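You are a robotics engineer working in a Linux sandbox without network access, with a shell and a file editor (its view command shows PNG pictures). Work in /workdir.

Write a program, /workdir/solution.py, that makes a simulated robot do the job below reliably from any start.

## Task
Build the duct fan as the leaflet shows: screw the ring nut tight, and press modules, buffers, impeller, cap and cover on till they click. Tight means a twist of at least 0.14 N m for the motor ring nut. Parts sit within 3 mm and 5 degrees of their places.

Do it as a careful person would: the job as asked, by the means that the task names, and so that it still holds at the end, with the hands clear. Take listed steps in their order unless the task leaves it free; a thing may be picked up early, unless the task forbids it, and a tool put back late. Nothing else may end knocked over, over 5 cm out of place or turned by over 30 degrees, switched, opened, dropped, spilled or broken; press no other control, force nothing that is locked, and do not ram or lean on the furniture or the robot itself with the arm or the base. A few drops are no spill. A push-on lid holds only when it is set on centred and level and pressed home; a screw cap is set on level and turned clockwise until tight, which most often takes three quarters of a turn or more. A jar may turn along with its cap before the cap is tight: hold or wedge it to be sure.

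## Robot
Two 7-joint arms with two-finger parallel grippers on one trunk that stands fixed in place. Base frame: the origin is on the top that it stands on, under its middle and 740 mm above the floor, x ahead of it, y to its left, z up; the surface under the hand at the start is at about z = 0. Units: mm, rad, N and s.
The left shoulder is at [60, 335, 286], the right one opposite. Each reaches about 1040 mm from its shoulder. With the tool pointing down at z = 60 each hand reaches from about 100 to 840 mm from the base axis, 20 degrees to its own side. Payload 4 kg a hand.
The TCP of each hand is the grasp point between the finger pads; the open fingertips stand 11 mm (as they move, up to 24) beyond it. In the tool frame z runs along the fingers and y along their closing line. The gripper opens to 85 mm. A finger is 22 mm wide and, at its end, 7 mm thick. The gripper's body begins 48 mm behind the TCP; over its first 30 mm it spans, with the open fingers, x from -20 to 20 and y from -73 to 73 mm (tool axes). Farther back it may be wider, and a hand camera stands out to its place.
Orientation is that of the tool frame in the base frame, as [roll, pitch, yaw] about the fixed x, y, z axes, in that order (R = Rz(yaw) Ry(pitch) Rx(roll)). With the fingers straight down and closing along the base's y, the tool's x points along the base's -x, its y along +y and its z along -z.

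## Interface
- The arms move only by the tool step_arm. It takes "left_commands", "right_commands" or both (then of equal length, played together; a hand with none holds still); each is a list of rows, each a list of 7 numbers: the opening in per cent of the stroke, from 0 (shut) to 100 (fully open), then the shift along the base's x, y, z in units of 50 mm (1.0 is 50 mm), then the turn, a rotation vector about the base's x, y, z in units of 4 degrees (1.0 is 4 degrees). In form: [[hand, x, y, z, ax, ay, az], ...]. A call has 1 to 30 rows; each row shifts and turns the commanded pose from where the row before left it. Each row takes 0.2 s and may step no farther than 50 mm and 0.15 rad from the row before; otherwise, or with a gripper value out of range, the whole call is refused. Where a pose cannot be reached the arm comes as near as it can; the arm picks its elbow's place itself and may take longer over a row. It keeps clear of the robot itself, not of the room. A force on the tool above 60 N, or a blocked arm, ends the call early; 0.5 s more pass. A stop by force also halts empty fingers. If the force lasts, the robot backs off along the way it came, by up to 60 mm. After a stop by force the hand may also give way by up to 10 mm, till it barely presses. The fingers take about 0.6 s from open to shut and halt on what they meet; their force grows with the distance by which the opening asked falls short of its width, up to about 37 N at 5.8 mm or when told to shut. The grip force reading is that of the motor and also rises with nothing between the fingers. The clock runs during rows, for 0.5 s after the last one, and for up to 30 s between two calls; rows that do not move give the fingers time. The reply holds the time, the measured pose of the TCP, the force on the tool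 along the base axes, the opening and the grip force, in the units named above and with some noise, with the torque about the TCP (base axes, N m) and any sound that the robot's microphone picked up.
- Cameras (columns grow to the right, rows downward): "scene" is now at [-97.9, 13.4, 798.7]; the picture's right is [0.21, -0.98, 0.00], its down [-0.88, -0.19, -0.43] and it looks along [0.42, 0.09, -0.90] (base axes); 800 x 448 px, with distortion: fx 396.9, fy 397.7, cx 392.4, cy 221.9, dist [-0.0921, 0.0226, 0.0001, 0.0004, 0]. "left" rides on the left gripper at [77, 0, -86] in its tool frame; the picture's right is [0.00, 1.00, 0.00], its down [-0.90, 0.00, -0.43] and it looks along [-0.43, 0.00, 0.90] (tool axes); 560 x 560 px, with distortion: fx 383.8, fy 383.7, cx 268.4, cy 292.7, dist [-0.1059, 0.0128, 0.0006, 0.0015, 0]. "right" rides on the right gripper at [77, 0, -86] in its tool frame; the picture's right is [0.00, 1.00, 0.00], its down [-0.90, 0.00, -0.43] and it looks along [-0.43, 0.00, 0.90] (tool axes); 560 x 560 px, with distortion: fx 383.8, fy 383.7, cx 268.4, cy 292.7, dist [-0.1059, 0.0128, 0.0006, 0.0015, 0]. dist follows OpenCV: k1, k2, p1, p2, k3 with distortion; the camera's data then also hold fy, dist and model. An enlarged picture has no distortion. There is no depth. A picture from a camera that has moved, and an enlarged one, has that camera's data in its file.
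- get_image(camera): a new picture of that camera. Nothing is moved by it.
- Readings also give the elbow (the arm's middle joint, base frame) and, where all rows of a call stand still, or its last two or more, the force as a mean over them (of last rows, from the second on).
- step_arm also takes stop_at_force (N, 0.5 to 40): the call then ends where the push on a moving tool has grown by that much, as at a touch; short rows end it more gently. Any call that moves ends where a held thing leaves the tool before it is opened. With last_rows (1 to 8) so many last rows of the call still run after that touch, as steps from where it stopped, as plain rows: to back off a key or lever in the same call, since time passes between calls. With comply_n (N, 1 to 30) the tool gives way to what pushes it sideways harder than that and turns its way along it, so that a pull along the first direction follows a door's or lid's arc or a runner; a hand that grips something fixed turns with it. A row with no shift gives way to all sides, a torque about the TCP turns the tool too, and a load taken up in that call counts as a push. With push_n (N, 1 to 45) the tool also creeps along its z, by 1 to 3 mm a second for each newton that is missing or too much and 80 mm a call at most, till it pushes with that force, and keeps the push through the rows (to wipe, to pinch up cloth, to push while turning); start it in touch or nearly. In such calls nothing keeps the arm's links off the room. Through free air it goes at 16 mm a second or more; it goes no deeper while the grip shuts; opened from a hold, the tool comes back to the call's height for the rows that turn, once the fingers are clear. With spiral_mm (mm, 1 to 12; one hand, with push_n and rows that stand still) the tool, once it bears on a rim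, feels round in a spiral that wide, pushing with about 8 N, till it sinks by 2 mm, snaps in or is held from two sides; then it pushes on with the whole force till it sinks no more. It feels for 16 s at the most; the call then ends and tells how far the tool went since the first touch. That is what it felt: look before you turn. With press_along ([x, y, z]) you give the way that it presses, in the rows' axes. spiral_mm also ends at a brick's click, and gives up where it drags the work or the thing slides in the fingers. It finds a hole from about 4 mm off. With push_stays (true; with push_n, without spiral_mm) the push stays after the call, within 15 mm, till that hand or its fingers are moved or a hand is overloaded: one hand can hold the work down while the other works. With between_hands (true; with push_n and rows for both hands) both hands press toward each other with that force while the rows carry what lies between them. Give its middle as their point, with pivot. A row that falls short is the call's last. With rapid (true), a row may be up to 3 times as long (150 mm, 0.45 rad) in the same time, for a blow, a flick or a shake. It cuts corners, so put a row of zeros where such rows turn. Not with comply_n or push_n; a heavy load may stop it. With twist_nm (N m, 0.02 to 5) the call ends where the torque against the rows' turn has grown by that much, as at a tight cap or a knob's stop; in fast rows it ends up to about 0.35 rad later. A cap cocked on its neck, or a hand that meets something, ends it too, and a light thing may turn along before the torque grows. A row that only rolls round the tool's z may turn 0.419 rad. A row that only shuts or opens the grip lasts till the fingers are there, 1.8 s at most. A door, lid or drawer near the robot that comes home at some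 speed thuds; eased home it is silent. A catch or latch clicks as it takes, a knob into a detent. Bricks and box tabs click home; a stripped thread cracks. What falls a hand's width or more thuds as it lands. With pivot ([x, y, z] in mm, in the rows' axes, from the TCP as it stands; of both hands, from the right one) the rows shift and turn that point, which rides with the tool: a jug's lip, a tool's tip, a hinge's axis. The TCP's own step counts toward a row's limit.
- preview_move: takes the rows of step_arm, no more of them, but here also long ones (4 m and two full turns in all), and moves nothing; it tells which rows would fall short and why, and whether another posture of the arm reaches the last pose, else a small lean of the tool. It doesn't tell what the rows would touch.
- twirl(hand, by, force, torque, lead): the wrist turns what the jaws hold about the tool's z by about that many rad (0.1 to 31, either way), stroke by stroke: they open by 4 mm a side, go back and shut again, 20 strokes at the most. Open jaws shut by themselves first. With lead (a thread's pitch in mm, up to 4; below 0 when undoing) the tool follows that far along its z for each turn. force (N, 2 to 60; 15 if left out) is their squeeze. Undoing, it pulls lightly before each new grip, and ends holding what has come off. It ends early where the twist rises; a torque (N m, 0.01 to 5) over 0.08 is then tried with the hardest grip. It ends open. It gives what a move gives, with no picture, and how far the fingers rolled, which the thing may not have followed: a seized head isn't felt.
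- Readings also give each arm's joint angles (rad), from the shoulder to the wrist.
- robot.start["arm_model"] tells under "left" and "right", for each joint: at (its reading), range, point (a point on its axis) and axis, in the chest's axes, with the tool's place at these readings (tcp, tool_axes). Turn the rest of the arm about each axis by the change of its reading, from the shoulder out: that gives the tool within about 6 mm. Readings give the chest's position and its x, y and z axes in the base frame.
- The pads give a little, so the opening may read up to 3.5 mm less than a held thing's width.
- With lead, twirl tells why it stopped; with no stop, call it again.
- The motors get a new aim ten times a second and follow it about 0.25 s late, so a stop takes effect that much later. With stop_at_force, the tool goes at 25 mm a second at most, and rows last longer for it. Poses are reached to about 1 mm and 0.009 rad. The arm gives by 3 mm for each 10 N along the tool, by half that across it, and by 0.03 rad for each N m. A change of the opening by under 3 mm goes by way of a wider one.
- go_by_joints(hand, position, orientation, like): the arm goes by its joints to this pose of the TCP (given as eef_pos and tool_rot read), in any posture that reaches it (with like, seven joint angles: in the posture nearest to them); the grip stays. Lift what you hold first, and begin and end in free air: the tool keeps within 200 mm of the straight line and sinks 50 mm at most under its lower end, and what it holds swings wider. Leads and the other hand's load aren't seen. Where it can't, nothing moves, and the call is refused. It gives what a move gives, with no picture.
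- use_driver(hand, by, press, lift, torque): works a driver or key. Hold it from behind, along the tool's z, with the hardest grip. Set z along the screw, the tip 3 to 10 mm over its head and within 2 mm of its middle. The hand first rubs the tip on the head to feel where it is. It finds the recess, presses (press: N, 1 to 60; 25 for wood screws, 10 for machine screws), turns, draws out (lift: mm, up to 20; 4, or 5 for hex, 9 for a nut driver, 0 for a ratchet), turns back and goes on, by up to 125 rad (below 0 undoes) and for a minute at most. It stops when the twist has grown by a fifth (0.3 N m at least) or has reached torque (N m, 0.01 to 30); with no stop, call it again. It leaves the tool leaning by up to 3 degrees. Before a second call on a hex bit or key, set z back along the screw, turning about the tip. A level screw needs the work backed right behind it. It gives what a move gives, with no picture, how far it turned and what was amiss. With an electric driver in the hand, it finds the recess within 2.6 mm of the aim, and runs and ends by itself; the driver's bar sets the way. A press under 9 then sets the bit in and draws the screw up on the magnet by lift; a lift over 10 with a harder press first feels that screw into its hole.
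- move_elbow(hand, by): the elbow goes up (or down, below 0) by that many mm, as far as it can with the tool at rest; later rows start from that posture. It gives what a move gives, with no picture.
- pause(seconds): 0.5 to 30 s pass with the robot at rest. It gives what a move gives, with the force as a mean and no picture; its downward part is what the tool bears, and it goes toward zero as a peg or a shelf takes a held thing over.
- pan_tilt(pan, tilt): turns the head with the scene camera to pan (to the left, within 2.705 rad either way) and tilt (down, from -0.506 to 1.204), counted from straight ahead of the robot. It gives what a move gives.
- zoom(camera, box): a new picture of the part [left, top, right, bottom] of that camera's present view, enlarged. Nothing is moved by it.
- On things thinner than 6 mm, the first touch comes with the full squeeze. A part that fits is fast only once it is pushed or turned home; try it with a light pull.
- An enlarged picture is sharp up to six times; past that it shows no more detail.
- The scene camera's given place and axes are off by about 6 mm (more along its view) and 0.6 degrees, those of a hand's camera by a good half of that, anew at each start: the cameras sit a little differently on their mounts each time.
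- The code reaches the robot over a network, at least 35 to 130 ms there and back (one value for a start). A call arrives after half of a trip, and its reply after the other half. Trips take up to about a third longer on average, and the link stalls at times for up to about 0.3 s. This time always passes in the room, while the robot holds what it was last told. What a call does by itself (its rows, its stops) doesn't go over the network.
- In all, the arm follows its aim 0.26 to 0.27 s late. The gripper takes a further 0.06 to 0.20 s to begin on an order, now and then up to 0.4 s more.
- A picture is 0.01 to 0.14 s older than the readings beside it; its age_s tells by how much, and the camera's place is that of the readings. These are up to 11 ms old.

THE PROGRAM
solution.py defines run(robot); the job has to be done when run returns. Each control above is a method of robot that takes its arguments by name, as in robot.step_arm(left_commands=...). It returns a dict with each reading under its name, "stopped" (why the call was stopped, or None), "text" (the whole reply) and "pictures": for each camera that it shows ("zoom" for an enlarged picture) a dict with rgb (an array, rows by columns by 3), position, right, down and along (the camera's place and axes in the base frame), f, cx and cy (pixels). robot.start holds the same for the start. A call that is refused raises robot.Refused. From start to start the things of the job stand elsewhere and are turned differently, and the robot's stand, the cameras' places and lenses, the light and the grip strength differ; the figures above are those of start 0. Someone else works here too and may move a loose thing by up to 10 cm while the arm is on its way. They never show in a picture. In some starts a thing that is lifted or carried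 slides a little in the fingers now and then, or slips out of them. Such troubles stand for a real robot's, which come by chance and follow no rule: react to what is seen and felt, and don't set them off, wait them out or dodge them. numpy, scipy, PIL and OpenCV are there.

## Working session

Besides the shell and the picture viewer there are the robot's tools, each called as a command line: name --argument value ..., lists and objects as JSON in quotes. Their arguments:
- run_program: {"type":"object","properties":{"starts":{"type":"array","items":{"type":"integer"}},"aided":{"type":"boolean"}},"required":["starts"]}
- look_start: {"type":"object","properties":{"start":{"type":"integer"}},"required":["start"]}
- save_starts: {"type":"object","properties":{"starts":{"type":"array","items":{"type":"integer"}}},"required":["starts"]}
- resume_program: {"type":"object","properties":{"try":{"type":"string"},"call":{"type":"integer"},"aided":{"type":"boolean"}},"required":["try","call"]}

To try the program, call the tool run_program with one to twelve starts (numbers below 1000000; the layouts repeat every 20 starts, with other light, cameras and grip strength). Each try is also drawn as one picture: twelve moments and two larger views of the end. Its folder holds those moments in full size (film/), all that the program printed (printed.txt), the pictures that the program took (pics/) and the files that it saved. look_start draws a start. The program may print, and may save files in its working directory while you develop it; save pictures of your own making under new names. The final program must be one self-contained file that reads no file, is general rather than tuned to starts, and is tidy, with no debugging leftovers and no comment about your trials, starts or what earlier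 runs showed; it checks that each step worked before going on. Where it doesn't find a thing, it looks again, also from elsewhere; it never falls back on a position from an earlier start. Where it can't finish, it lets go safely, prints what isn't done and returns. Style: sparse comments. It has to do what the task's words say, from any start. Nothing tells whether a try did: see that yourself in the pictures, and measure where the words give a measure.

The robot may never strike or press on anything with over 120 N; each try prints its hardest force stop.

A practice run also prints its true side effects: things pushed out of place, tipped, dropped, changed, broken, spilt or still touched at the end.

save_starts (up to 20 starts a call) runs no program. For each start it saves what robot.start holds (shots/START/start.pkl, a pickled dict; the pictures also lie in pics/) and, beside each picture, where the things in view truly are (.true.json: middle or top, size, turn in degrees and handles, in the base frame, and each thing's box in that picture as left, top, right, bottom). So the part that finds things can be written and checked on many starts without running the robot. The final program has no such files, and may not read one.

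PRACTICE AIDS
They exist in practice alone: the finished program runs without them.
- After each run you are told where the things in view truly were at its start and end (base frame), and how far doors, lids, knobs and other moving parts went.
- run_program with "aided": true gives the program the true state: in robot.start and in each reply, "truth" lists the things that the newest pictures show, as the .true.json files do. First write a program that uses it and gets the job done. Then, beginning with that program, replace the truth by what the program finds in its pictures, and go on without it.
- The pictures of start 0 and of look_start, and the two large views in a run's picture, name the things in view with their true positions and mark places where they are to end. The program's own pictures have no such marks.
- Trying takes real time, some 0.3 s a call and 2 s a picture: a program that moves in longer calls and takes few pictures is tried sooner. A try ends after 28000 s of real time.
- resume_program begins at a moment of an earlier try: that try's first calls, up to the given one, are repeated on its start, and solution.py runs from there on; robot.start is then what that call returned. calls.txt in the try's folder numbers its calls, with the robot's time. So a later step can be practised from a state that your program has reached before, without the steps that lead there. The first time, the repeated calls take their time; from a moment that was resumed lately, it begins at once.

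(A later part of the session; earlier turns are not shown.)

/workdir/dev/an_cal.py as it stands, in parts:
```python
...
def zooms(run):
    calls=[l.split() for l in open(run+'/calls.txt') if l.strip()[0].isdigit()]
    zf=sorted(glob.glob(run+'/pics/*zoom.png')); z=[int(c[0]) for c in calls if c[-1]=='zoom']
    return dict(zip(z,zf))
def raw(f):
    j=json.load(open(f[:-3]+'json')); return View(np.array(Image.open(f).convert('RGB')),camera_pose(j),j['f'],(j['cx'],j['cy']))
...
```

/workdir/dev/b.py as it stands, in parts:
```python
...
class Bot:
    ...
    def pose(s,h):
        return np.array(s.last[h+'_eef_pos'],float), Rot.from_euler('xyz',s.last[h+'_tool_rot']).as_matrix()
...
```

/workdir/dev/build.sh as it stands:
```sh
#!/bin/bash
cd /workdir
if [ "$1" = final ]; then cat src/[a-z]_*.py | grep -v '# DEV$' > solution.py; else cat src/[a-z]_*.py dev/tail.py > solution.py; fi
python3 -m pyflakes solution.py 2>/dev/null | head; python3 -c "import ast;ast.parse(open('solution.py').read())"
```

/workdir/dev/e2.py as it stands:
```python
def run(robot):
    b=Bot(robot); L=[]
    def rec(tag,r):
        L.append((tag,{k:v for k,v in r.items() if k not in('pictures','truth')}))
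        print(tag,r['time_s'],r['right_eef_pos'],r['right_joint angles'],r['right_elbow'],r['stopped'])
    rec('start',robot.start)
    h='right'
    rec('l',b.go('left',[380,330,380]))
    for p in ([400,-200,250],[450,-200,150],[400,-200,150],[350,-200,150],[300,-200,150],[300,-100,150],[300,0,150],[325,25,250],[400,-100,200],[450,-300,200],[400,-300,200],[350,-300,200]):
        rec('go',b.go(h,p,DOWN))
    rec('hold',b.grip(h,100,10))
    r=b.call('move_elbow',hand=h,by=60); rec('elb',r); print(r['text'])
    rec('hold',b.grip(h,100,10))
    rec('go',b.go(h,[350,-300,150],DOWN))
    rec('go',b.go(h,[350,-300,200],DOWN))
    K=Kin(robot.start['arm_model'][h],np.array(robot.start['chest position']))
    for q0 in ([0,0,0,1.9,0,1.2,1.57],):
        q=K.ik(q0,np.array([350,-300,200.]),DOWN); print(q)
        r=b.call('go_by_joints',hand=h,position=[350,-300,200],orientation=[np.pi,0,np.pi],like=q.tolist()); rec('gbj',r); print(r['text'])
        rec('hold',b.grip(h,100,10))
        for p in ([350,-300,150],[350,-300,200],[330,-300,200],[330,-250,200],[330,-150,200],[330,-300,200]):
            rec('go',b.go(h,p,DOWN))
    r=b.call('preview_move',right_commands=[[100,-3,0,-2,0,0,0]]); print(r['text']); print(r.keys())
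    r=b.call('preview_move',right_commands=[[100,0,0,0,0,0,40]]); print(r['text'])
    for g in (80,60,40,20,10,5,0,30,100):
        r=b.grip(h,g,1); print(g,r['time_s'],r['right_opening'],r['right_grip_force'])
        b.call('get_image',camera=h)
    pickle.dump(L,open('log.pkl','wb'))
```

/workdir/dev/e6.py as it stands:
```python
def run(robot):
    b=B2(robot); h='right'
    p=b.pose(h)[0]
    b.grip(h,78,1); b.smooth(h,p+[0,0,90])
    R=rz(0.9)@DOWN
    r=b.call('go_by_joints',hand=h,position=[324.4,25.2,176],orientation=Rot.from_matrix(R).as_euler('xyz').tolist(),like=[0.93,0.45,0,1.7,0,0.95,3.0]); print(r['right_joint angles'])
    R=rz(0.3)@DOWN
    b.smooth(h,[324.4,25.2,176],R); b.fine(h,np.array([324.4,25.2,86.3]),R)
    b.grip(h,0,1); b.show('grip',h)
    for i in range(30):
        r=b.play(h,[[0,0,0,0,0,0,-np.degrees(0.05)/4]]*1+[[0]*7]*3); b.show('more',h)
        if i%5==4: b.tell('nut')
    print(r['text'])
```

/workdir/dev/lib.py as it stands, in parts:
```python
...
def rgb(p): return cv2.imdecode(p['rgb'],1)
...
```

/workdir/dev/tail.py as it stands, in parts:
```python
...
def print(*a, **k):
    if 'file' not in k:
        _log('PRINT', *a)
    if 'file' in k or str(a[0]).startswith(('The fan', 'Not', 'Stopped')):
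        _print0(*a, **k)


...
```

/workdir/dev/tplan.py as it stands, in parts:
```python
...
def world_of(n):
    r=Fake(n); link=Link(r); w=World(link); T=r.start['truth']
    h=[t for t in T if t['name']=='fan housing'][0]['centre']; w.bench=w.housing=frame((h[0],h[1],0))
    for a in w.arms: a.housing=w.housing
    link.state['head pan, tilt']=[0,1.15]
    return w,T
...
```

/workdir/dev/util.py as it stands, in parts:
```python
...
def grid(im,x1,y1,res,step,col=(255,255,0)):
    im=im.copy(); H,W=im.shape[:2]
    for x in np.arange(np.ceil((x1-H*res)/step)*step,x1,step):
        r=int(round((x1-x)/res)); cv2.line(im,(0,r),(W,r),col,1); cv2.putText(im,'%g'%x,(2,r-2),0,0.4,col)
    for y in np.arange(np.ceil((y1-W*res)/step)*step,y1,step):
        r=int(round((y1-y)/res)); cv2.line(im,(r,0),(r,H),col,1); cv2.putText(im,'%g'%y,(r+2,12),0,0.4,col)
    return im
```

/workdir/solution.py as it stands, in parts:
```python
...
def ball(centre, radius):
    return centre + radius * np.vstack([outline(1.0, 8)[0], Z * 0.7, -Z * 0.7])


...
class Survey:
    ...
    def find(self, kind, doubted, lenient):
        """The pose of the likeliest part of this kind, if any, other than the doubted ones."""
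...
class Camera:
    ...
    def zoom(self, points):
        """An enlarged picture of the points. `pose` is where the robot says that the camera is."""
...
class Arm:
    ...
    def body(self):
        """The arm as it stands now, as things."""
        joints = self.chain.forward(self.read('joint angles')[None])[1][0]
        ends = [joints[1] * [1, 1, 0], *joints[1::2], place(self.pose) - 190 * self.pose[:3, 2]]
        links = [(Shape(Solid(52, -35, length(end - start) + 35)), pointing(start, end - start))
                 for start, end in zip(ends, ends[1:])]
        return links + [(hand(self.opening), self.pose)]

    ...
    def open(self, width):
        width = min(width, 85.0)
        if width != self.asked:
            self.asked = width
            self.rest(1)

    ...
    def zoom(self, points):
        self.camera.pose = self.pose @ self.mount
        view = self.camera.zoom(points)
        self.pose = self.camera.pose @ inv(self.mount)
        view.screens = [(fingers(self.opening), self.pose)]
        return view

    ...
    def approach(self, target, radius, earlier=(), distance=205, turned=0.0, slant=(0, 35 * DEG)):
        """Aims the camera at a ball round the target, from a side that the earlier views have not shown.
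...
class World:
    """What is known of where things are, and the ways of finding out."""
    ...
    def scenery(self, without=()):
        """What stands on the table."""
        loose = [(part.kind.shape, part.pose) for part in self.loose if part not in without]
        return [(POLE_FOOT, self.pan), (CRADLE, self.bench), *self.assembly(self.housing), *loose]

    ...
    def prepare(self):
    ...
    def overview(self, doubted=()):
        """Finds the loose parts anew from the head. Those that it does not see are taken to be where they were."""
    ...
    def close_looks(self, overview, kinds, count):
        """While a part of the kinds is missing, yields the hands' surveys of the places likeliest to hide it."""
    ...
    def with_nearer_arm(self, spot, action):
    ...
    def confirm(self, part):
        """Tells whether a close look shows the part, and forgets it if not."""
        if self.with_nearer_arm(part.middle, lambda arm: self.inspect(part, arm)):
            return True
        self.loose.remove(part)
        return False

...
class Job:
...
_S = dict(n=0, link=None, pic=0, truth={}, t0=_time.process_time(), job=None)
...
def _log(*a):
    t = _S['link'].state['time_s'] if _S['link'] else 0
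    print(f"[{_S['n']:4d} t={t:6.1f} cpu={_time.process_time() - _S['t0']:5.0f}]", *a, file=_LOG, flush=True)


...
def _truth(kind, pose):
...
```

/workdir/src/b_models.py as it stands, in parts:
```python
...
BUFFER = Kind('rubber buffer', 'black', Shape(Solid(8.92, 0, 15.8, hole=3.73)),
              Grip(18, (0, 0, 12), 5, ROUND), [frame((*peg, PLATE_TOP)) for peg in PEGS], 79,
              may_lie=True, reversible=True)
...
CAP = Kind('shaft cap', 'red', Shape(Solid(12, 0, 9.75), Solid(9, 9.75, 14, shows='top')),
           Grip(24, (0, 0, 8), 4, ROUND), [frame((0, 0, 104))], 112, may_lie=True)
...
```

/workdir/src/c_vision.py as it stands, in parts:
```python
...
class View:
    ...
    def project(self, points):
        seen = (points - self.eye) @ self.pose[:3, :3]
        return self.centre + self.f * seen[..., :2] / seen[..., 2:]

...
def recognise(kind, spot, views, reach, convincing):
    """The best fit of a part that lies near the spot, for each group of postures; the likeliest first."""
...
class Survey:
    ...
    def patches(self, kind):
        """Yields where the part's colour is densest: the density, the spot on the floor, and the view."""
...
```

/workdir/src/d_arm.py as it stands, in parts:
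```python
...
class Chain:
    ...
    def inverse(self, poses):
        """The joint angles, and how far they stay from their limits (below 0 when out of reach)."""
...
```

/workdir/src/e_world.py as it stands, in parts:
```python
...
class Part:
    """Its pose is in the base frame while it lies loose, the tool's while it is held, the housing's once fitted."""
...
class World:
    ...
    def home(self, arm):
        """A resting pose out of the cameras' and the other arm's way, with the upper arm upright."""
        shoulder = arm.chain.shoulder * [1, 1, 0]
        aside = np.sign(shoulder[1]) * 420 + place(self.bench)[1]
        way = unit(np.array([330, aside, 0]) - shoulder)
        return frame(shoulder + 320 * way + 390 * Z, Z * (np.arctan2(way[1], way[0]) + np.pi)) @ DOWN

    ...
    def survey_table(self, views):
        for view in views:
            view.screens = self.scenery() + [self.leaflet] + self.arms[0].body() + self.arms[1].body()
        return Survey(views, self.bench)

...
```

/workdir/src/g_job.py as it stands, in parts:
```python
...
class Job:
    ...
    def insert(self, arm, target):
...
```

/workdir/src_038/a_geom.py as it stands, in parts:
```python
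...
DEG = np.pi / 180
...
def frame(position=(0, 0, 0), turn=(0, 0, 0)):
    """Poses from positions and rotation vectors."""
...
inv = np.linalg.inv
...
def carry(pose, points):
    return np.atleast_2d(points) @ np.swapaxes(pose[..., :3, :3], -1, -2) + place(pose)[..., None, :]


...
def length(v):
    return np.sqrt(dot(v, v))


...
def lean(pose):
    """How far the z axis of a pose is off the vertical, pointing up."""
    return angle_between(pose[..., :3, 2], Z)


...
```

```bash
cd /workdir; cat dev/tplan.py dev/fake.py | head -120; sed -n 1,30p dev/an_cal.py; grep -E 'loose rubber' runs/036_start115/log.txt | head -5 | cut -c1-150
```

```text
import sys; sys.path.insert(0,'/workdir/dev')
from lib import *
from fake import Fake
N={'motor': 'fan motor', 'ring nut': 'motor ring nut', 'impeller': 'fan impeller', 'cover': 'fan grille cover'}
def world_of(n):
    r=Fake(n); link=Link(r); w=World(link); T=r.start['truth']
    h=[t for t in T if t['name']=='fan housing'][0]['centre']; w.bench=w.housing=frame((h[0],h[1],0))
    for a in w.arms: a.housing=w.housing
    link.state['head pan, tilt']=[0,1.15]
    return w,T
if __name__=='__main__':
  for n in map(int,sys.argv[1:]):
    w,T=world_of(n); out=[]
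    for arm in w.arms:
        held=frame((0,0,23))@DOWN
        tg,poses,cost=seatings(arm,NUT,held); i=cost.argmin()
        q=arm.chain.follow(arm.chain.inverse(raised(poses[i:i+1],75))[0],poses[i:i+1])[0]
        rooms=[]
        for sg in -1,1:
            qq=q
            for k in range(1,5): qq=arm.chain.follow(qq,poses[i:i+1]@about(Z,sg*k*0.45))[0]
            P=arm.chain.forward(qq)[1][0]
            rooms.append((round(float(arm.room_for_links(qq)[0])),round(float(clearance([(WALLS,w.bench),(LEAFLET,w.bench)],P[3:4],400.)[0])),round(qq[0,2],2)))
        out.append(f'{arm.side} cost {cost.min():.1f} {rooms}')
    print(n,place(w.bench),*out)
"""kinematic stand-in for dry runs"""
import pickle, json, glob, numpy as np
from scipy.spatial.transform import Rotation
class Fake:
    class Refused(Exception): pass
    def __init__(s,n):
        s.start=pickle.load(open(f'/workdir/shots/{n}/start.pkl','rb')); t=json.load(open(glob.glob(f'/workdir/shots/{n}/pics/*scene.true.json')[0]))
        s.start['truth']=t if isinstance(t,list) else t['things']; s.st=dict(s.start); s.n=0
    def pan_tilt(s,pan,tilt): s.st['head pan, tilt']=[pan,tilt]; return s.st
    def get_image(s,camera): return s.st
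    def zoom(s,camera,box): return dict(s.st,pictures={'zoom':s.start['pictures'][camera]})
    def go_by_joints(s,hand,position,orientation,like):
        s.st['time_s']+=round(1+1.5*abs(np.subtract(like,s.st[hand+'_joint angles'])).max(),1); s.n+=1
        s.st.update({hand+'_eef_pos':position,hand+'_tool_rot':orientation,hand+'_joint angles':np.round(like,2)}); return s.st
import sys; sys.path.insert(0,'/workdir/dev')
from lib import *
import re
def zooms(run):
    calls=[l.split() for l in open(run+'/calls.txt') if l.strip()[0].isdigit()]
    zf=sorted(glob.glob(run+'/pics/*zoom.png')); z=[int(c[0]) for c in calls if c[-1]=='zoom']
    return dict(zip(z,zf))
def raw(f):
    j=json.load(open(f[:-3]+'json')); return View(np.array(Image.open(f).convert('RGB')),camera_pose(j),j['f'],(j['cx'],j['cy']))
def cal_views(run):
    zs=zooms(run); out={}; cur=None
    for l in open(run+'/log.txt'):
        if '] CALIBRATE' in l: cur=[]
        m=re.match(r'\[ *(\d+).*zoom \{.camera.: .(left|right)',l)
        if m and cur is not None: cur.append(zs[int(m[1])])
        m=re.search(r'calibrated (\w+) \[(.*?)\]',l)
        if m: out[m[1]]=(cur,np.array(m[2].split(),float)); cur=None
        if 'SURVEY' in l: break
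    return out
if __name__=='__main__':
  res={}
  for run in sys.argv[1:]:
    for side,(files,h) in cal_views(run).items():
        housing=frame(np.round(h/25)*25)
        S=[]
        for f in files:
            v=raw(f); found=sight_housing(v,housing)
            if found.support>0.45: S.append((v,found.pose,found.support))
        res[run,side]=(housing,[(v.pose,v.f,v.centre,p,s) for v,p,s in S])
        print(run,side,len(S),[round(s,2) for *_,s in S],flush=True)
[  52 t= 103.1 cpu=   19]   loose rubber buffer mid [ 405.17 -535.34   16.9 ] lean 0.0 err [ 1.17 -3.34 -0.1 ] true tilt 0
[  52 t= 103.1 cpu=   19]   loose rubber buffer mid [ 211.81 -362.37   16.9 ] lean 0.0 err [-0.19 -1.37 -0.1 ] true tilt 0
[  52 t= 103.1 cpu=   19]   loose rubber buffer mid [ 312.48 -351.64   16.9 ] lean 0.0 err [ 0.48 -1.64 -0.1 ] true tilt 0
[  55 t= 111.7 cpu=   20]   loose rubber buffer mid [ 154.77 -517.95   16.9 ] lean 0.0 err [-0.23 -0.95 -0.1 ] true tilt 0
[ 212 t= 478.5 cpu=   45]   loose rubber buffer mid [ 405.16 -535.37   16.9 ] lean 0.0 err [ 1.16 -3.37 -0.1 ] true tilt 0
```

```bash
cd /workdir; cat > dev/an_close.py <<'E'
import sys; sys.path.insert(0,'/workdir/dev')
from tplan import *
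from an_cal import zooms, raw
run='runs/041_start128'; w,T=world_of(8)
zs=zooms(run); print({k:v for k,v in zs.items() if 288<k<322})
f=run+'/pics/332_zoom.png'
v=raw(f); arm=w.arms[1]
arm.pose=v.pose@inv(arm.mount)
v.pose=frame((0,0,-0.59))@v.pose@frame((-1.9,0.62,5.36),np.array([0.1,0.18,0.06])*DEG)
w.link.state['right_joint angles']=arm.chain.inverse(arm.pose[None])[0][0]; w.link.state['right_opening']=26
a=w.arms[0]; a.pose=w.home(a); w.link.state['left_joint angles']=a.chain.inverse(a.pose[None])[0][0]
w.link.state['head pan, tilt']=[-1.58,1.15]
w.loose=[Part(BUFFER,frame((208,-139,9))),Part(BUFFER,frame((184,-158,0))),Part(CAP,frame((141,86,0)))]
s=w.survey_table([v])
for density,spot,view in islice(s.patches(BUFFER),12):
    found=recognise(BUFFER,spot,[view],4+0.45*BUFFER.shape.radius,0.45)[0]
    print(round(float(density),2),spot,round(found.support,2),round(found.evidence),carry(found.pose,BUFFER.shape.middle)[0],round(lean(found.pose)/DEG))
im=v.rgb.copy(); px=v.project(s.grid[s.source>=0]).astype(int); im[px[:,1],px[:,0]]=(255,255,0)
c=s.grid[...,:2]-[111,-16]; i=np.unravel_index(length(c).argmin(),c.shape[:2]); print(s.colour[i[0]-3:i[0]+4,i[1]],s.source[i])
Image.fromarray(im).save('/tmp/m.png')
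E
export OMP_NUM_THREADS=1; timeout 200 python3 dev/an_close.py
```

```text
{292: 'runs/041_start128/pics/332_zoom.png', 296: 'runs/041_start128/pics/337_zoom.png', 299: 'runs/041_start128/pics/341_zoom.png', 302: 'runs/041_start128/pics/344_zoom.png', 305: 'runs/041_start128/pics/347_zoom.png', 308: 'runs/041_start128/pics/350_zoom.png', 311: 'runs/041_start128/pics/353_zoom.png', 314: 'runs/041_start128/pics/356_zoom.png', 319: 'runs/041_start128/pics/362_zoom.png'}
0.52 [ -39.32 -357.67    0.  ] 0.56 29 [ -36.09 -355.17    7.69] 108
0.21 [ 26.48 -54.59   0.  ] 0.62 31 [ 23.09 -49.03   5.21] 117
0.15 [ -51.28 -367.64    0.  ] 0.67 34 [ -47.43 -369.85    6.17] 108
0.15 [ -27.36 -347.7     0.  ] 0.58 30 [ -33.03 -349.24   12.01] 108
0.09 [ -27.36 -367.64    0.  ] 0.59 32 [ -42.   -365.87    0.84] 108
[[ 0.02 -0.01 -0.46]
 [ 0.05 -0.09 -0.95]
 [ 0.13 -0.18 -1.48]
 [ 0.15 -0.22 -1.51]
 [ 0.17 -0.22 -1.49]
 [ 0.06 -0.05 -0.73]
 [ 0.02 -0.01 -0.45]] 0
```

View /tmp/m.png

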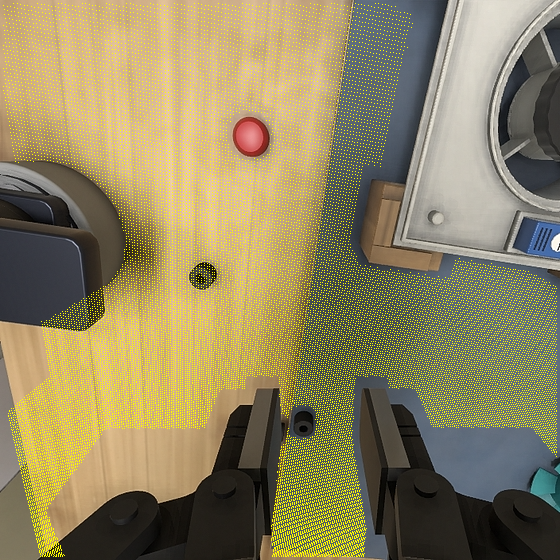

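```bash
cd /workdir; cat > dev/exp_survey.py <<'E'


def _pack(things):
    return [([tuple(s.__dict__.values()) for s in sh.solids], p) for sh, p in things]


def _run0(robot):
    job = Job(robot); w = job.world
    data = dict(surveys=[], truth=list(robot.start.get('truth') or []))
    table0 = World.survey_table

    def table(self, views):
        s = table0(self, views)
        loose, self.loose = self.loose, []
        fixed = self.scenery() + [self.leaflet] + self.arms[0].body() + self.arms[1].body()
        self.loose = loose
        data['truth'] += list(_S['truth'].get('all') or [])
        data['surveys'].append(dict(bench=self.bench, fixed=_pack(fixed), loose=[(p.kind.name, p.pose) for p in loose],
                                    views=[dict(rgb=cv2.imencode('.png', v.rgb)[1], pose=v.pose, f=v.f, centre=v.centre) for v in views]))
        return s
    World.survey_table = table
    try:
        w.prepare()
        ov = w.overview()
        real = list(w.loose)
        missing0 = World.missing
        World.missing = lambda s, k: 1
        n = 0
        for survey in w.close_looks(ov, [BUFFER], 9):
            pose = survey.find(BUFFER, [], True)
            if pose is not None and n < 6:
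                n += 1
                part = Part(BUFFER, pose); w.loose.append(part)
                _log('FALSE?', survey.dbg, _truth(BUFFER, pose))
                try:
                    w.confirm(part)
                except Trouble:
                    pass
                w.loose = list(real)
        rng = np.random.default_rng(int(abs(robot.start['left_eef_pos'][0]) * 10))
        for i in rng.permutation(len(real))[:6]:
            spot = real[i].middle * [1, 1, 0] + np.r_[rng.uniform(-90, 90, 2), 12]
            try:
                w.survey_table([w.with_nearer_arm(spot, lambda arm: arm.approach(spot, 45, (), 330).zoom(ball(spot, 200)))])
            except Trouble:
                pass
    finally:
        _pickle.dump(data, open('surveys.pkl', 'wb'))
E
dev/build.sh; cat dev/exp_survey.py >> solution.py
```

```text
(no output)
```

run_program --starts '[128,135,121,123,125,127,130,134]' --aided true

```text
start 128: the program ran to its end; ended at 326 s after 185 calls; force stops 0; side effects: none; picture: runs/042_start128/film.png
truly, at the start (base frame, mm): fan motor middle [473.0, 219.0, 49.0], turned -64.0 degrees; air guide ring middle [490.0, 315.0, 28.0], turned -179.0 degrees; motor ring nut middle [284.0, 261.0, 16.0], turned 107.0 degrees; timer module middle [173.0, 157.0, 16.0], turned 99.0 degrees; humidity module middle [276.0, -255.0, 21.0], turned -52.0 degrees; terminal block middle [226.0, -285.0, 21.0], turned -112.0 degrees; rubber buffer middle [208.0, -139.0, 17.0], turned -88.0 degrees; rubber buffer middle [80.0, -97.0, 8.0], turned -179.0 degrees; rubber buffer middle [184.0, -158.0, 8.0], turned -90.0 degrees; rubber buffer middle [494.0, -296.0, 17.0], turned -105.0 degrees; fan impeller middle [489.0,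 -183.0, 21.0], turned -92.0 degrees; shaft cap middle [141.0, 86.0, 8.0], turned 41.0 degrees; fan grille cover middle [236.0, 443.0, 45.0], turned 30.0 degrees; fan housing middle [325.0, 125.0, 44.0], turned -90.0 degrees; duct fan work board middle [375.0, 125.0, 34.0], turned -90.0 degrees; duct fan leaflet middle [676.0, 123.0, 133.0], turned -91.0 degrees
truly, at the end (base frame, mm): fan motor middle [473.0, 219.0, 49.0], turned -64.0 degrees; air guide ring middle [490.0, 315.0, 28.0], turned -179.0 degrees; motor ring nut middle [284.0, 261.0, 16.0], turned 107.0 degrees; humidity module middle [276.0, -255.0, 21.0], turned -52.0 degrees; terminal block middle [226.0, -285.0, 21.0], turned -112.0 degrees; rubber buffer middle [208.0, -139.0, 17.0], turned -88.0 degrees; rubber buffer middle [80.0, -97.0, 8.0], turned -179.0 degrees; rubber buffer middle [184.0, -158.0, 8.0], turned -90.0 degrees; rubber buffer middle [494.0, -296.0, 17.0], turned -105.0 degrees; fan impeller middle [489.0, -183.0, 21.0], turned -92.0 degrees; shaft cap middle [141.0, 86.0, 8.0], turned 41.0 degrees; fan grille cover middle [236.0, 443.0, 45.0], turned 30.0 degrees; duct fan leaflet middle [676.0, 123.0, 133.0], turned -91.0 degrees; fan housing middle [325.0, 125.0, 44.0], turned -90.0 degrees; duct fan work board middle [375.0, 125.0, 34.0], turned -90.0 degrees
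calls 185 pics 6 cpu 51 MB 388

start 135: the program ran to its end; ended at 350 s after 185 calls; force stops 0; side effects: none; picture: runs/042_start135/film.png
truly, at the start (base frame, mm): fan motor middle [68.0, -79.0, 40.0], turned 172.0 degrees; air guide ring middle [440.0, 145.0, 28.0], turned -174.0 degrees; motor ring nut middle [249.0, -255.0, 16.0], turned 10.0 degrees; timer module middle [266.0, -378.0, 21.0], turned 167.0 degrees; humidity module middle [322.0, -512.0, 21.0], turned -21.0 degrees; terminal block middle [539.0, -493.0, 12.0], turned -24.0 degrees; rubber buffer middle [404.0, -532.0, 17.0], turned 36.0 degrees; rubber buffer middle [212.0, -361.0, 17.0], turned -21.0 degrees; rubber buffer middle [312.0, -350.0, 17.0], turned 129.0 degrees; fan impeller middle [424.0, -340.0, 21.0], turned -131.0 degrees; shaft cap middle [488.0, -121.0, 17.0], turned 124.0 degrees; fan grille cover middle [157.0, 154.0, 45.0], turned 67.0 degrees; duct fan leaflet middle [627.0, -161.0, 133.0], turned -91.0 degrees; fan housing middle [275.0, -125.0, 44.0], turned -90.0 degrees; duct fan work board middle [325.0, -125.0, 34.0], turned -90.0 degrees
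truly, at the end (base frame, mm): fan motor middle [68.0, -79.0, 40.0], turned 172.0 degrees; air guide ring middle [440.0, 145.0, 28.0], turned -174.0 degrees; motor ring nut middle [249.0, -255.0, 16.0], turned 10.0 degrees; timer module middle [266.0, -378.0, 21.0], turned 167.0 degrees; humidity module middle [322.0, -512.0, 21.0], turned -21.0 degrees; terminal block middle [539.0, -493.0, 12.0], turned -24.0 degrees; rubber buffer middle [404.0, -532.0, 17.0], turned 36.0 degrees; rubber buffer middle [212.0, -361.0, 17.0], turned -21.0 degrees; rubber buffer middle [155.0, -517.0, 17.0], turned 36.0 degrees; rubber buffer middle [312.0, -350.0, 17.0], turned 129.0 degrees; fan impeller middle [424.0, -340.0, 21.0], turned -131.0 degrees; shaft cap middle [488.0, -121.0, 17.0], turned 124.0 degrees; fan grille cover middle [157.0, 154.0, 45.0], turned 67.0 degrees; duct fan leaflet middle [627.0, -147.0, 133.0], turned -91.0 degrees
calls 185 pics 6 cpu 55 MB 376

start 121: the program ran to its end; ended at 355 s after 187 calls; force stops 0; side effects: none; picture: runs/042_start121/film.png
truly, at the start (base frame, mm): fan motor middle [521.0, 110.0, 49.0], turned -58.0 degrees; air guide ring middle [491.0, -9.0, 28.0], turned -91.0 degrees; motor ring nut middle [260.0, -140.0, 16.0], turned -90.0 degrees; timer module middle [174.0, -234.0, 9.0], turned -3.0 degrees; humidity module middle [427.0, -303.0, 21.0], turned 135.0 degrees; terminal block middle [388.0, -396.0, 21.0], turned -179.0 degrees; rubber buffer middle [267.0, -200.0, 17.0], turned -168.0 degrees; rubber buffer middle [98.0, 11.0, 8.0], turned 47.0 degrees; rubber buffer middle [177.0, -300.0, 8.0], turned 68.0 degrees; rubber buffer middle [566.0, -375.0, 8.0], turned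 66.0 degrees; fan impeller middle [483.0, -209.0, 21.0], turned -63.0 degrees; shaft cap middle [412.0, -124.0, 17.0], turned 174.0 degrees; fan grille cover middle [412.0, 367.0, 45.0], turned 170.0 degrees; fan housing middle [325.0, 25.0, 44.0], turned -90.0 degrees; duct fan work board middle [375.0, 25.0, 34.0], turned -90.0 degrees; duct fan leaflet middle [680.0, 52.0, 133.0], turned -91.0 degrees
truly, at the end (base frame, mm): fan motor middle [521.0, 110.0, 49.0], turned -58.0 degrees; air guide ring middle [491.0, -9.0, 28.0], turned -91.0 degrees; motor ring nut middle [260.0, -140.0, 16.0], turned -90.0 degrees; timer module middle [174.0, -234.0, 9.0], turned -3.0 degrees; humidity module middle [427.0, -303.0, 21.0], turned 135.0 degrees; terminal block middle [388.0, -396.0, 21.0], turned -179.0 degrees; rubber buffer middle [267.0, -200.0, 17.0], turned -168.0 degrees; rubber buffer middle [98.0, 11.0, 8.0], turned 47.0 degrees; rubber buffer middle [177.0, -300.0, 8.0], turned 68.0 degrees; rubber buffer middle [566.0, -375.0, 8.0], turned 66.0 degrees; fan impeller middle [483.0, -209.0, 21.0], turned -63.0 degrees; shaft cap middle [412.0, -124.0, 17.0], turned 174.0 degrees; fan grille cover middle [412.0, 367.0, 45.0], turned 170.0 degrees
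calls 187 pics 6 cpu 54 MB 385

start 123: the program ran to its end; ended at 324 s after 178 calls; force stops 0; side effects: none; picture: runs/042_start123/film.png
truly, at the start (base frame, mm): fan motor middle [518.0, -161.0, 49.0], turned -93.0 degrees; air guide ring middle [428.0, 383.0, 28.0], turned 88.0 degrees; motor ring nut middle [98.0, 205.0, 7.0], turned 59.0 degrees; timer module middle [117.0, -4.0, 12.0], turned -29.0 degrees; humidity module middle [180.0, 233.0, 16.0], turned -92.0 degrees; terminal block middle [348.0, -236.0, 17.0], turned -141.0 degrees; rubber buffer middle [91.0, -62.0, 8.0], turned -156.0 degrees; rubber buffer middle [362.0, -161.0, 17.0], turned 78.0 degrees; rubber buffer middle [255.0, -173.0, 17.0], turned 152.0 degrees; rubber buffer middle [292.0, -2.0, 17.0], turned 170.0 degrees; fan impeller middle [445.0, 65.0, 21.0], turned -4.0 degrees; shaft cap middle [500.0, 223.0, 17.0], turned -149.0 degrees; fan grille cover middle [219.0, 502.0, 45.0], turned -121.0 degrees; fan housing middle [325.0, 225.0, 44.0], turned -90.0 degrees; duct fan work board middle [375.0, 225.0, 34.0], turned -90.0 degrees; duct fan leaflet middle [678.0, 239.0, 133.0], turned -91.0 degrees
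truly, at the end (base frame, mm): fan motor middle [518.0, -161.0, 49.0], turned -93.0 degrees; air guide ring middle [428.0, 383.0, 28.0], turned 88.0 degrees; motor ring nut middle [98.0, 205.0, 7.0], turned 59.0 degrees; timer module middle [117.0, -4.0, 12.0], turned -29.0 degrees; humidity module middle [180.0, 233.0, 16.0], turned -92.0 degrees; terminal block middle [348.0, -236.0, 17.0], turned -141.0 degrees; rubber buffer middle [91.0, -62.0, 8.0], turned -156.0 degrees; rubber buffer middle [362.0, -161.0, 17.0], turned 78.0 degrees; rubber buffer middle [255.0, -173.0, 17.0], turned 152.0 degrees; rubber buffer middle [292.0, -2.0, 17.0], turned 170.0 degrees; fan impeller middle [445.0, 65.0, 21.0], turned -4.0 degrees; shaft cap middle [500.0, 223.0, 17.0], turned -149.0 degrees; fan grille cover middle [219.0, 502.0, 45.0], turned -121.0 degrees; fan housing middle [325.0, 225.0, 44.0], turned -90.0 degrees; duct fan work board middle [375.0, 225.0, 34.0], turned -90.0 degrees; duct fan leaflet middle [678.0, 239.0, 133.0], turned -91.0 degrees
calls 178 pics 5 cpu 56 MB 388

start 125: the program ran to its end; ended at 293 s after 155 calls; force stops 0; side effects: none; picture: runs/042_start125/film.png
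truly, at the start (base frame, mm): fan motor middle [468.0, -354.0, 49.0], turned 123.0 degrees; air guide ring middle [300.0, 132.0, 28.0], turned -171.0 degrees; motor ring nut middle [46.0, -124.0, 7.0], turned 75.0 degrees; timer module middle [419.0, -74.0, 21.0], turned 30.0 degrees; humidity module middle [350.0, -485.0, 17.0], turned 10.0 degrees; terminal block middle [412.0, -229.0, 21.0], turned -116.0 degrees; rubber buffer middle [399.0, -175.0, 17.0], turned 140.0 degrees; rubber buffer middle [469.0, -420.0, 17.0], turned -165.0 degrees; rubber buffer middle [132.0, -283.0, 8.0], turned -29.0 degrees; rubber buffer middle [232.0, -140.0, 17.0], turned -60.0 degrees; fan impeller middle [236.0, -293.0, 21.0], turned -15.0 degrees; shaft cap middle [429.0, 260.0, 17.0], turned 168.0 degrees; fan grille cover middle [254.0, 349.0, 45.0], turned 87.0 degrees; fan housing middle [275.0, -25.0, 44.0], turned -90.0 degrees; duct fan work board middle [325.0, -25.0, 34.0], turned -90.0 degrees; duct fan leaflet middle [620.0, -25.0, 133.0], turned -90.0 degrees
truly, at the end (base frame, mm): fan motor middle [468.0, -354.0, 49.0], turned 123.0 degrees; air guide ring middle [300.0, 132.0, 28.0], turned -171.0 degrees; motor ring nut middle [46.0, -124.0, 7.0], turned 75.0 degrees; timer module middle [419.0, -74.0, 21.0], turned 30.0 degrees; humidity module middle [350.0, -485.0, 17.0], turned 10.0 degrees; terminal block middle [412.0, -229.0, 21.0], turned -116.0 degrees; rubber buffer middle [399.0, -175.0, 17.0], turned 140.0 degrees; rubber buffer middle [469.0, -420.0, 17.0], turned -165.0 degrees; rubber buffer middle [132.0, -283.0, 8.0], turned -29.0 degrees; rubber buffer middle [232.0, -140.0, 17.0], turned -60.0 degrees; fan impeller middle [236.0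, -293.0, 21.0], turned -15.0 degrees; shaft cap middle [429.0, 260.0, 17.0], turned 168.0 degrees; fan grille cover middle [254.0, 349.0, 45.0], turned 87.0 degrees; fan housing middle [275.0, -25.0, 44.0], turned -90.0 degrees; duct fan work board middle [325.0, -25.0, 34.0], turned -90.0 degrees
calls 155 pics 4 cpu 55 MB 368

start 127: the program ran to its end; ended at 292 s after 153 calls; force stops 0; side effects: none; picture: runs/042_start127/film.png
truly, at the start (base frame, mm): fan motor middle [575.0, -241.0, 44.0], turned -155.0 degrees; air guide ring middle [477.0, 344.0, 28.0], turned 18.0 degrees; motor ring nut middle [181.0, 231.0, 12.0], turned 117.0 degrees; timer module middle [394.0, -238.0, 21.0], turned 156.0 degrees; humidity module middle [527.0, 68.0, 21.0], turned -140.0 degrees; terminal block middle [198.0, -360.0, 9.0], turned 16.0 degrees; rubber buffer middle [262.0, -105.0, 17.0], turned 126.0 degrees; rubber buffer middle [344.0, -313.0, 17.0], turned 167.0 degrees; rubber buffer middle [255.0, -335.0, 8.0], turned 13.0 degrees; rubber buffer middle [463.0, -44.0, 17.0], turned 45.0 degrees; fan impeller middle [178.0, -144.0, 18.0], turned 85.0 degrees; shaft cap middle [475.0, 182.0, 17.0], turned 82.0 degrees; fan grille cover middle [255.0, 440.0, 45.0], turned -80.0 degrees; fan housing middle [325.0, 125.0, 44.0], turned -90.0 degrees; duct fan work board middle [375.0, 125.0, 34.0], turned -90.0 degrees; duct fan leaflet middle [675.0, 110.0, 133.0], turned -91.0 degrees
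truly, at the end (base frame, mm): fan motor middle [575.0, -241.0, 44.0], turned -155.0 degrees; air guide ring middle [477.0, 344.0, 28.0], turned 18.0 degrees; timer module middle [394.0, -238.0, 21.0], turned 156.0 degrees; humidity module middle [527.0, 68.0, 21.0], turned -140.0 degrees; terminal block middle [198.0, -360.0, 9.0], turned 16.0 degrees; rubber buffer middle [262.0, -105.0, 17.0], turned 126.0 degrees; rubber buffer middle [344.0, -313.0, 17.0], turned 167.0 degrees; rubber buffer middle [255.0, -335.0, 8.0], turned 13.0 degrees; rubber buffer middle [463.0, -44.0, 17.0], turned 45.0 degrees; fan impeller middle [178.0, -144.0, 18.0], turned 85.0 degrees; shaft cap middle [475.0, 182.0, 17.0], turned 82.0 degrees; fan grille cover middle [255.0, 440.0, 45.0], turned -80.0 degrees; duct fan leaflet middle [675.0, 110.0, 133.0], turned -91.0 degrees; fan housing middle [325.0, 125.0, 44.0], turned -90.0 degrees; duct fan work board middle [375.0, 125.0, 34.0], turned -90.0 degrees
calls 153 pics 6 cpu 49 MB 382

start 130: the program ran to its end; ended at 331 s after 178 calls; force stops 0; side effects: none; picture: runs/042_start130/film.png
truly, at the start (base frame, mm): fan motor middle [173.0, -126.0, 44.0], turned -165.0 degrees; air guide ring middle [427.0, 198.0, 28.0], turned 98.0 degrees; motor ring nut middle [208.0, -411.0, 15.0], turned 1.0 degrees; timer module middle [312.0, -273.0, 21.0], turned 17.0 degrees; humidity module middle [467.0, 11.0, 21.0], turned 12.0 degrees; terminal block middle [509.0, -372.0, 21.0], turned 107.0 degrees; rubber buffer middle [323.0, -203.0, 17.0], turned 105.0 degrees; rubber buffer middle [291.0, -350.0, 17.0], turned 165.0 degrees; rubber buffer middle [405.0, -402.0, 17.0], turned -70.0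 degrees; rubber buffer middle [202.0, -357.0, 17.0], turned 179.0 degrees; fan impeller middle [569.0, -271.0, 19.0], turned -142.0 degrees; shaft cap middle [523.0, 64.0, 17.0], turned 156.0 degrees; fan grille cover middle [285.0, 412.0, 45.0], turned 145.0 degrees; duct fan leaflet middle [681.0, 53.0, 133.0], turned -90.0 degrees; fan housing middle [325.0, 25.0, 44.0], turned -90.0 degrees; duct fan work board middle [375.0, 25.0, 34.0], turned -90.0 degrees
truly, at the end (base frame, mm): fan motor middle [173.0, -126.0, 44.0], turned -165.0 degrees; air guide ring middle [427.0, 198.0, 28.0], turned 98.0 degrees; motor ring nut middle [208.0, -411.0, 15.0], turned 1.0 degrees; timer module middle [312.0, -273.0, 21.0], turned 17.0 degrees; humidity module middle [467.0, 11.0, 21.0], turned 12.0 degrees; rubber buffer middle [323.0, -203.0, 17.0], turned 105.0 degrees; rubber buffer middle [291.0, -350.0, 17.0], turned 165.0 degrees; rubber buffer middle [405.0, -402.0, 17.0], turned -70.0 degrees; rubber buffer middle [202.0, -357.0, 17.0], turned 179.0 degrees; fan impeller middle [569.0, -271.0, 19.0], turned -142.0 degrees; shaft cap middle [523.0, 64.0, 17.0], turned 156.0 degrees; fan grille cover middle [285.0, 412.0, 45.0], turned 145.0 degrees; fan housing middle [325.0, 25.0, 44.0], turned -90.0 degrees; duct fan work board middle [375.0, 25.0, 34.0], turned -90.0 degrees
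calls 178 pics 6 cpu 56 MB 386

start 134: the program ran to its end; ended at 314 s after 173 calls; force stops 0; side effects: none; picture: runs/042_start134/film.png
truly, at the start (base frame, mm): fan motor middle [416.0, -433.0, 49.0], turned 168.0 degrees; air guide ring middle [454.0, 147.0, 28.0], turned -72.0 degrees; motor ring nut middle [335.0, 111.0, 16.0], turned -94.0 degrees; timer module middle [500.0, -103.0, 21.0], turned 80.0 degrees; humidity module middle [399.0, -245.0, 21.0], turned 10.0 degrees; terminal block middle [329.0, -272.0, 21.0], turned 37.0 degrees; rubber buffer middle [73.0, -238.0, 8.0], turned -160.0 degrees; rubber buffer middle [205.0, -258.0, 17.0], turned 143.0 degrees; rubber buffer middle [407.0, -185.0, 17.0], turned -14.0 degrees; rubber buffer middle [261.0, -325.0, 17.0], turned -9.0 degrees; fan impeller middle [475.0, -205.0, 21.0], turned -90.0 degrees; shaft cap middle [234.0, 204.0, 17.0], turned 12.0 degrees; fan grille cover middle [337.0, 325.0, 45.0], turned 89.0 degrees; duct fan leaflet middle [675.0, -34.0, 133.0], turned -88.0 degrees; fan housing middle [325.0, -25.0, 44.0], turned -90.0 degrees; duct fan work board middle [375.0, -25.0, 34.0], turned -90.0 degrees
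truly, at the end (base frame, mm): fan motor middle [416.0, -433.0, 49.0], turned 168.0 degrees; air guide ring middle [454.0, 147.0, 28.0], turned -71.0 degrees; motor ring nut middle [335.0, 111.0, 16.0], turned -94.0 degrees; timer module middle [500.0, -103.0, 21.0], turned 80.0 degrees; humidity module middle [399.0, -245.0, 21.0], turned 10.0 degrees; terminal block middle [329.0, -272.0, 21.0], turned 37.0 degrees; rubber buffer middle [73.0, -238.0, 8.0], turned -160.0 degrees; rubber buffer middle [205.0, -258.0, 17.0], turned 143.0 degrees; rubber buffer middle [407.0, -185.0, 17.0], turned -14.0 degrees; rubber buffer middle [261.0, -325.0, 17.0], turned -9.0 degrees; fan impeller middle [475.0, -205.0, 21.0], turned -90.0 degrees; shaft cap middle [234.0, 204.0, 17.0], turned 12.0 degrees; fan grille cover middle [279.0, 339.0, 45.0], turned 88.0 degrees; fan housing middle [325.0, -25.0, 44.0], turned -90.0 degrees; duct fan leaflet middle [675.0, -34.0, 133.0], turned -88.0 degrees; duct fan work board middle [375.0, -25.0, 34.0], turned -90.0 degrees
calls 173 pics 6 cpu 50 MB 378
```

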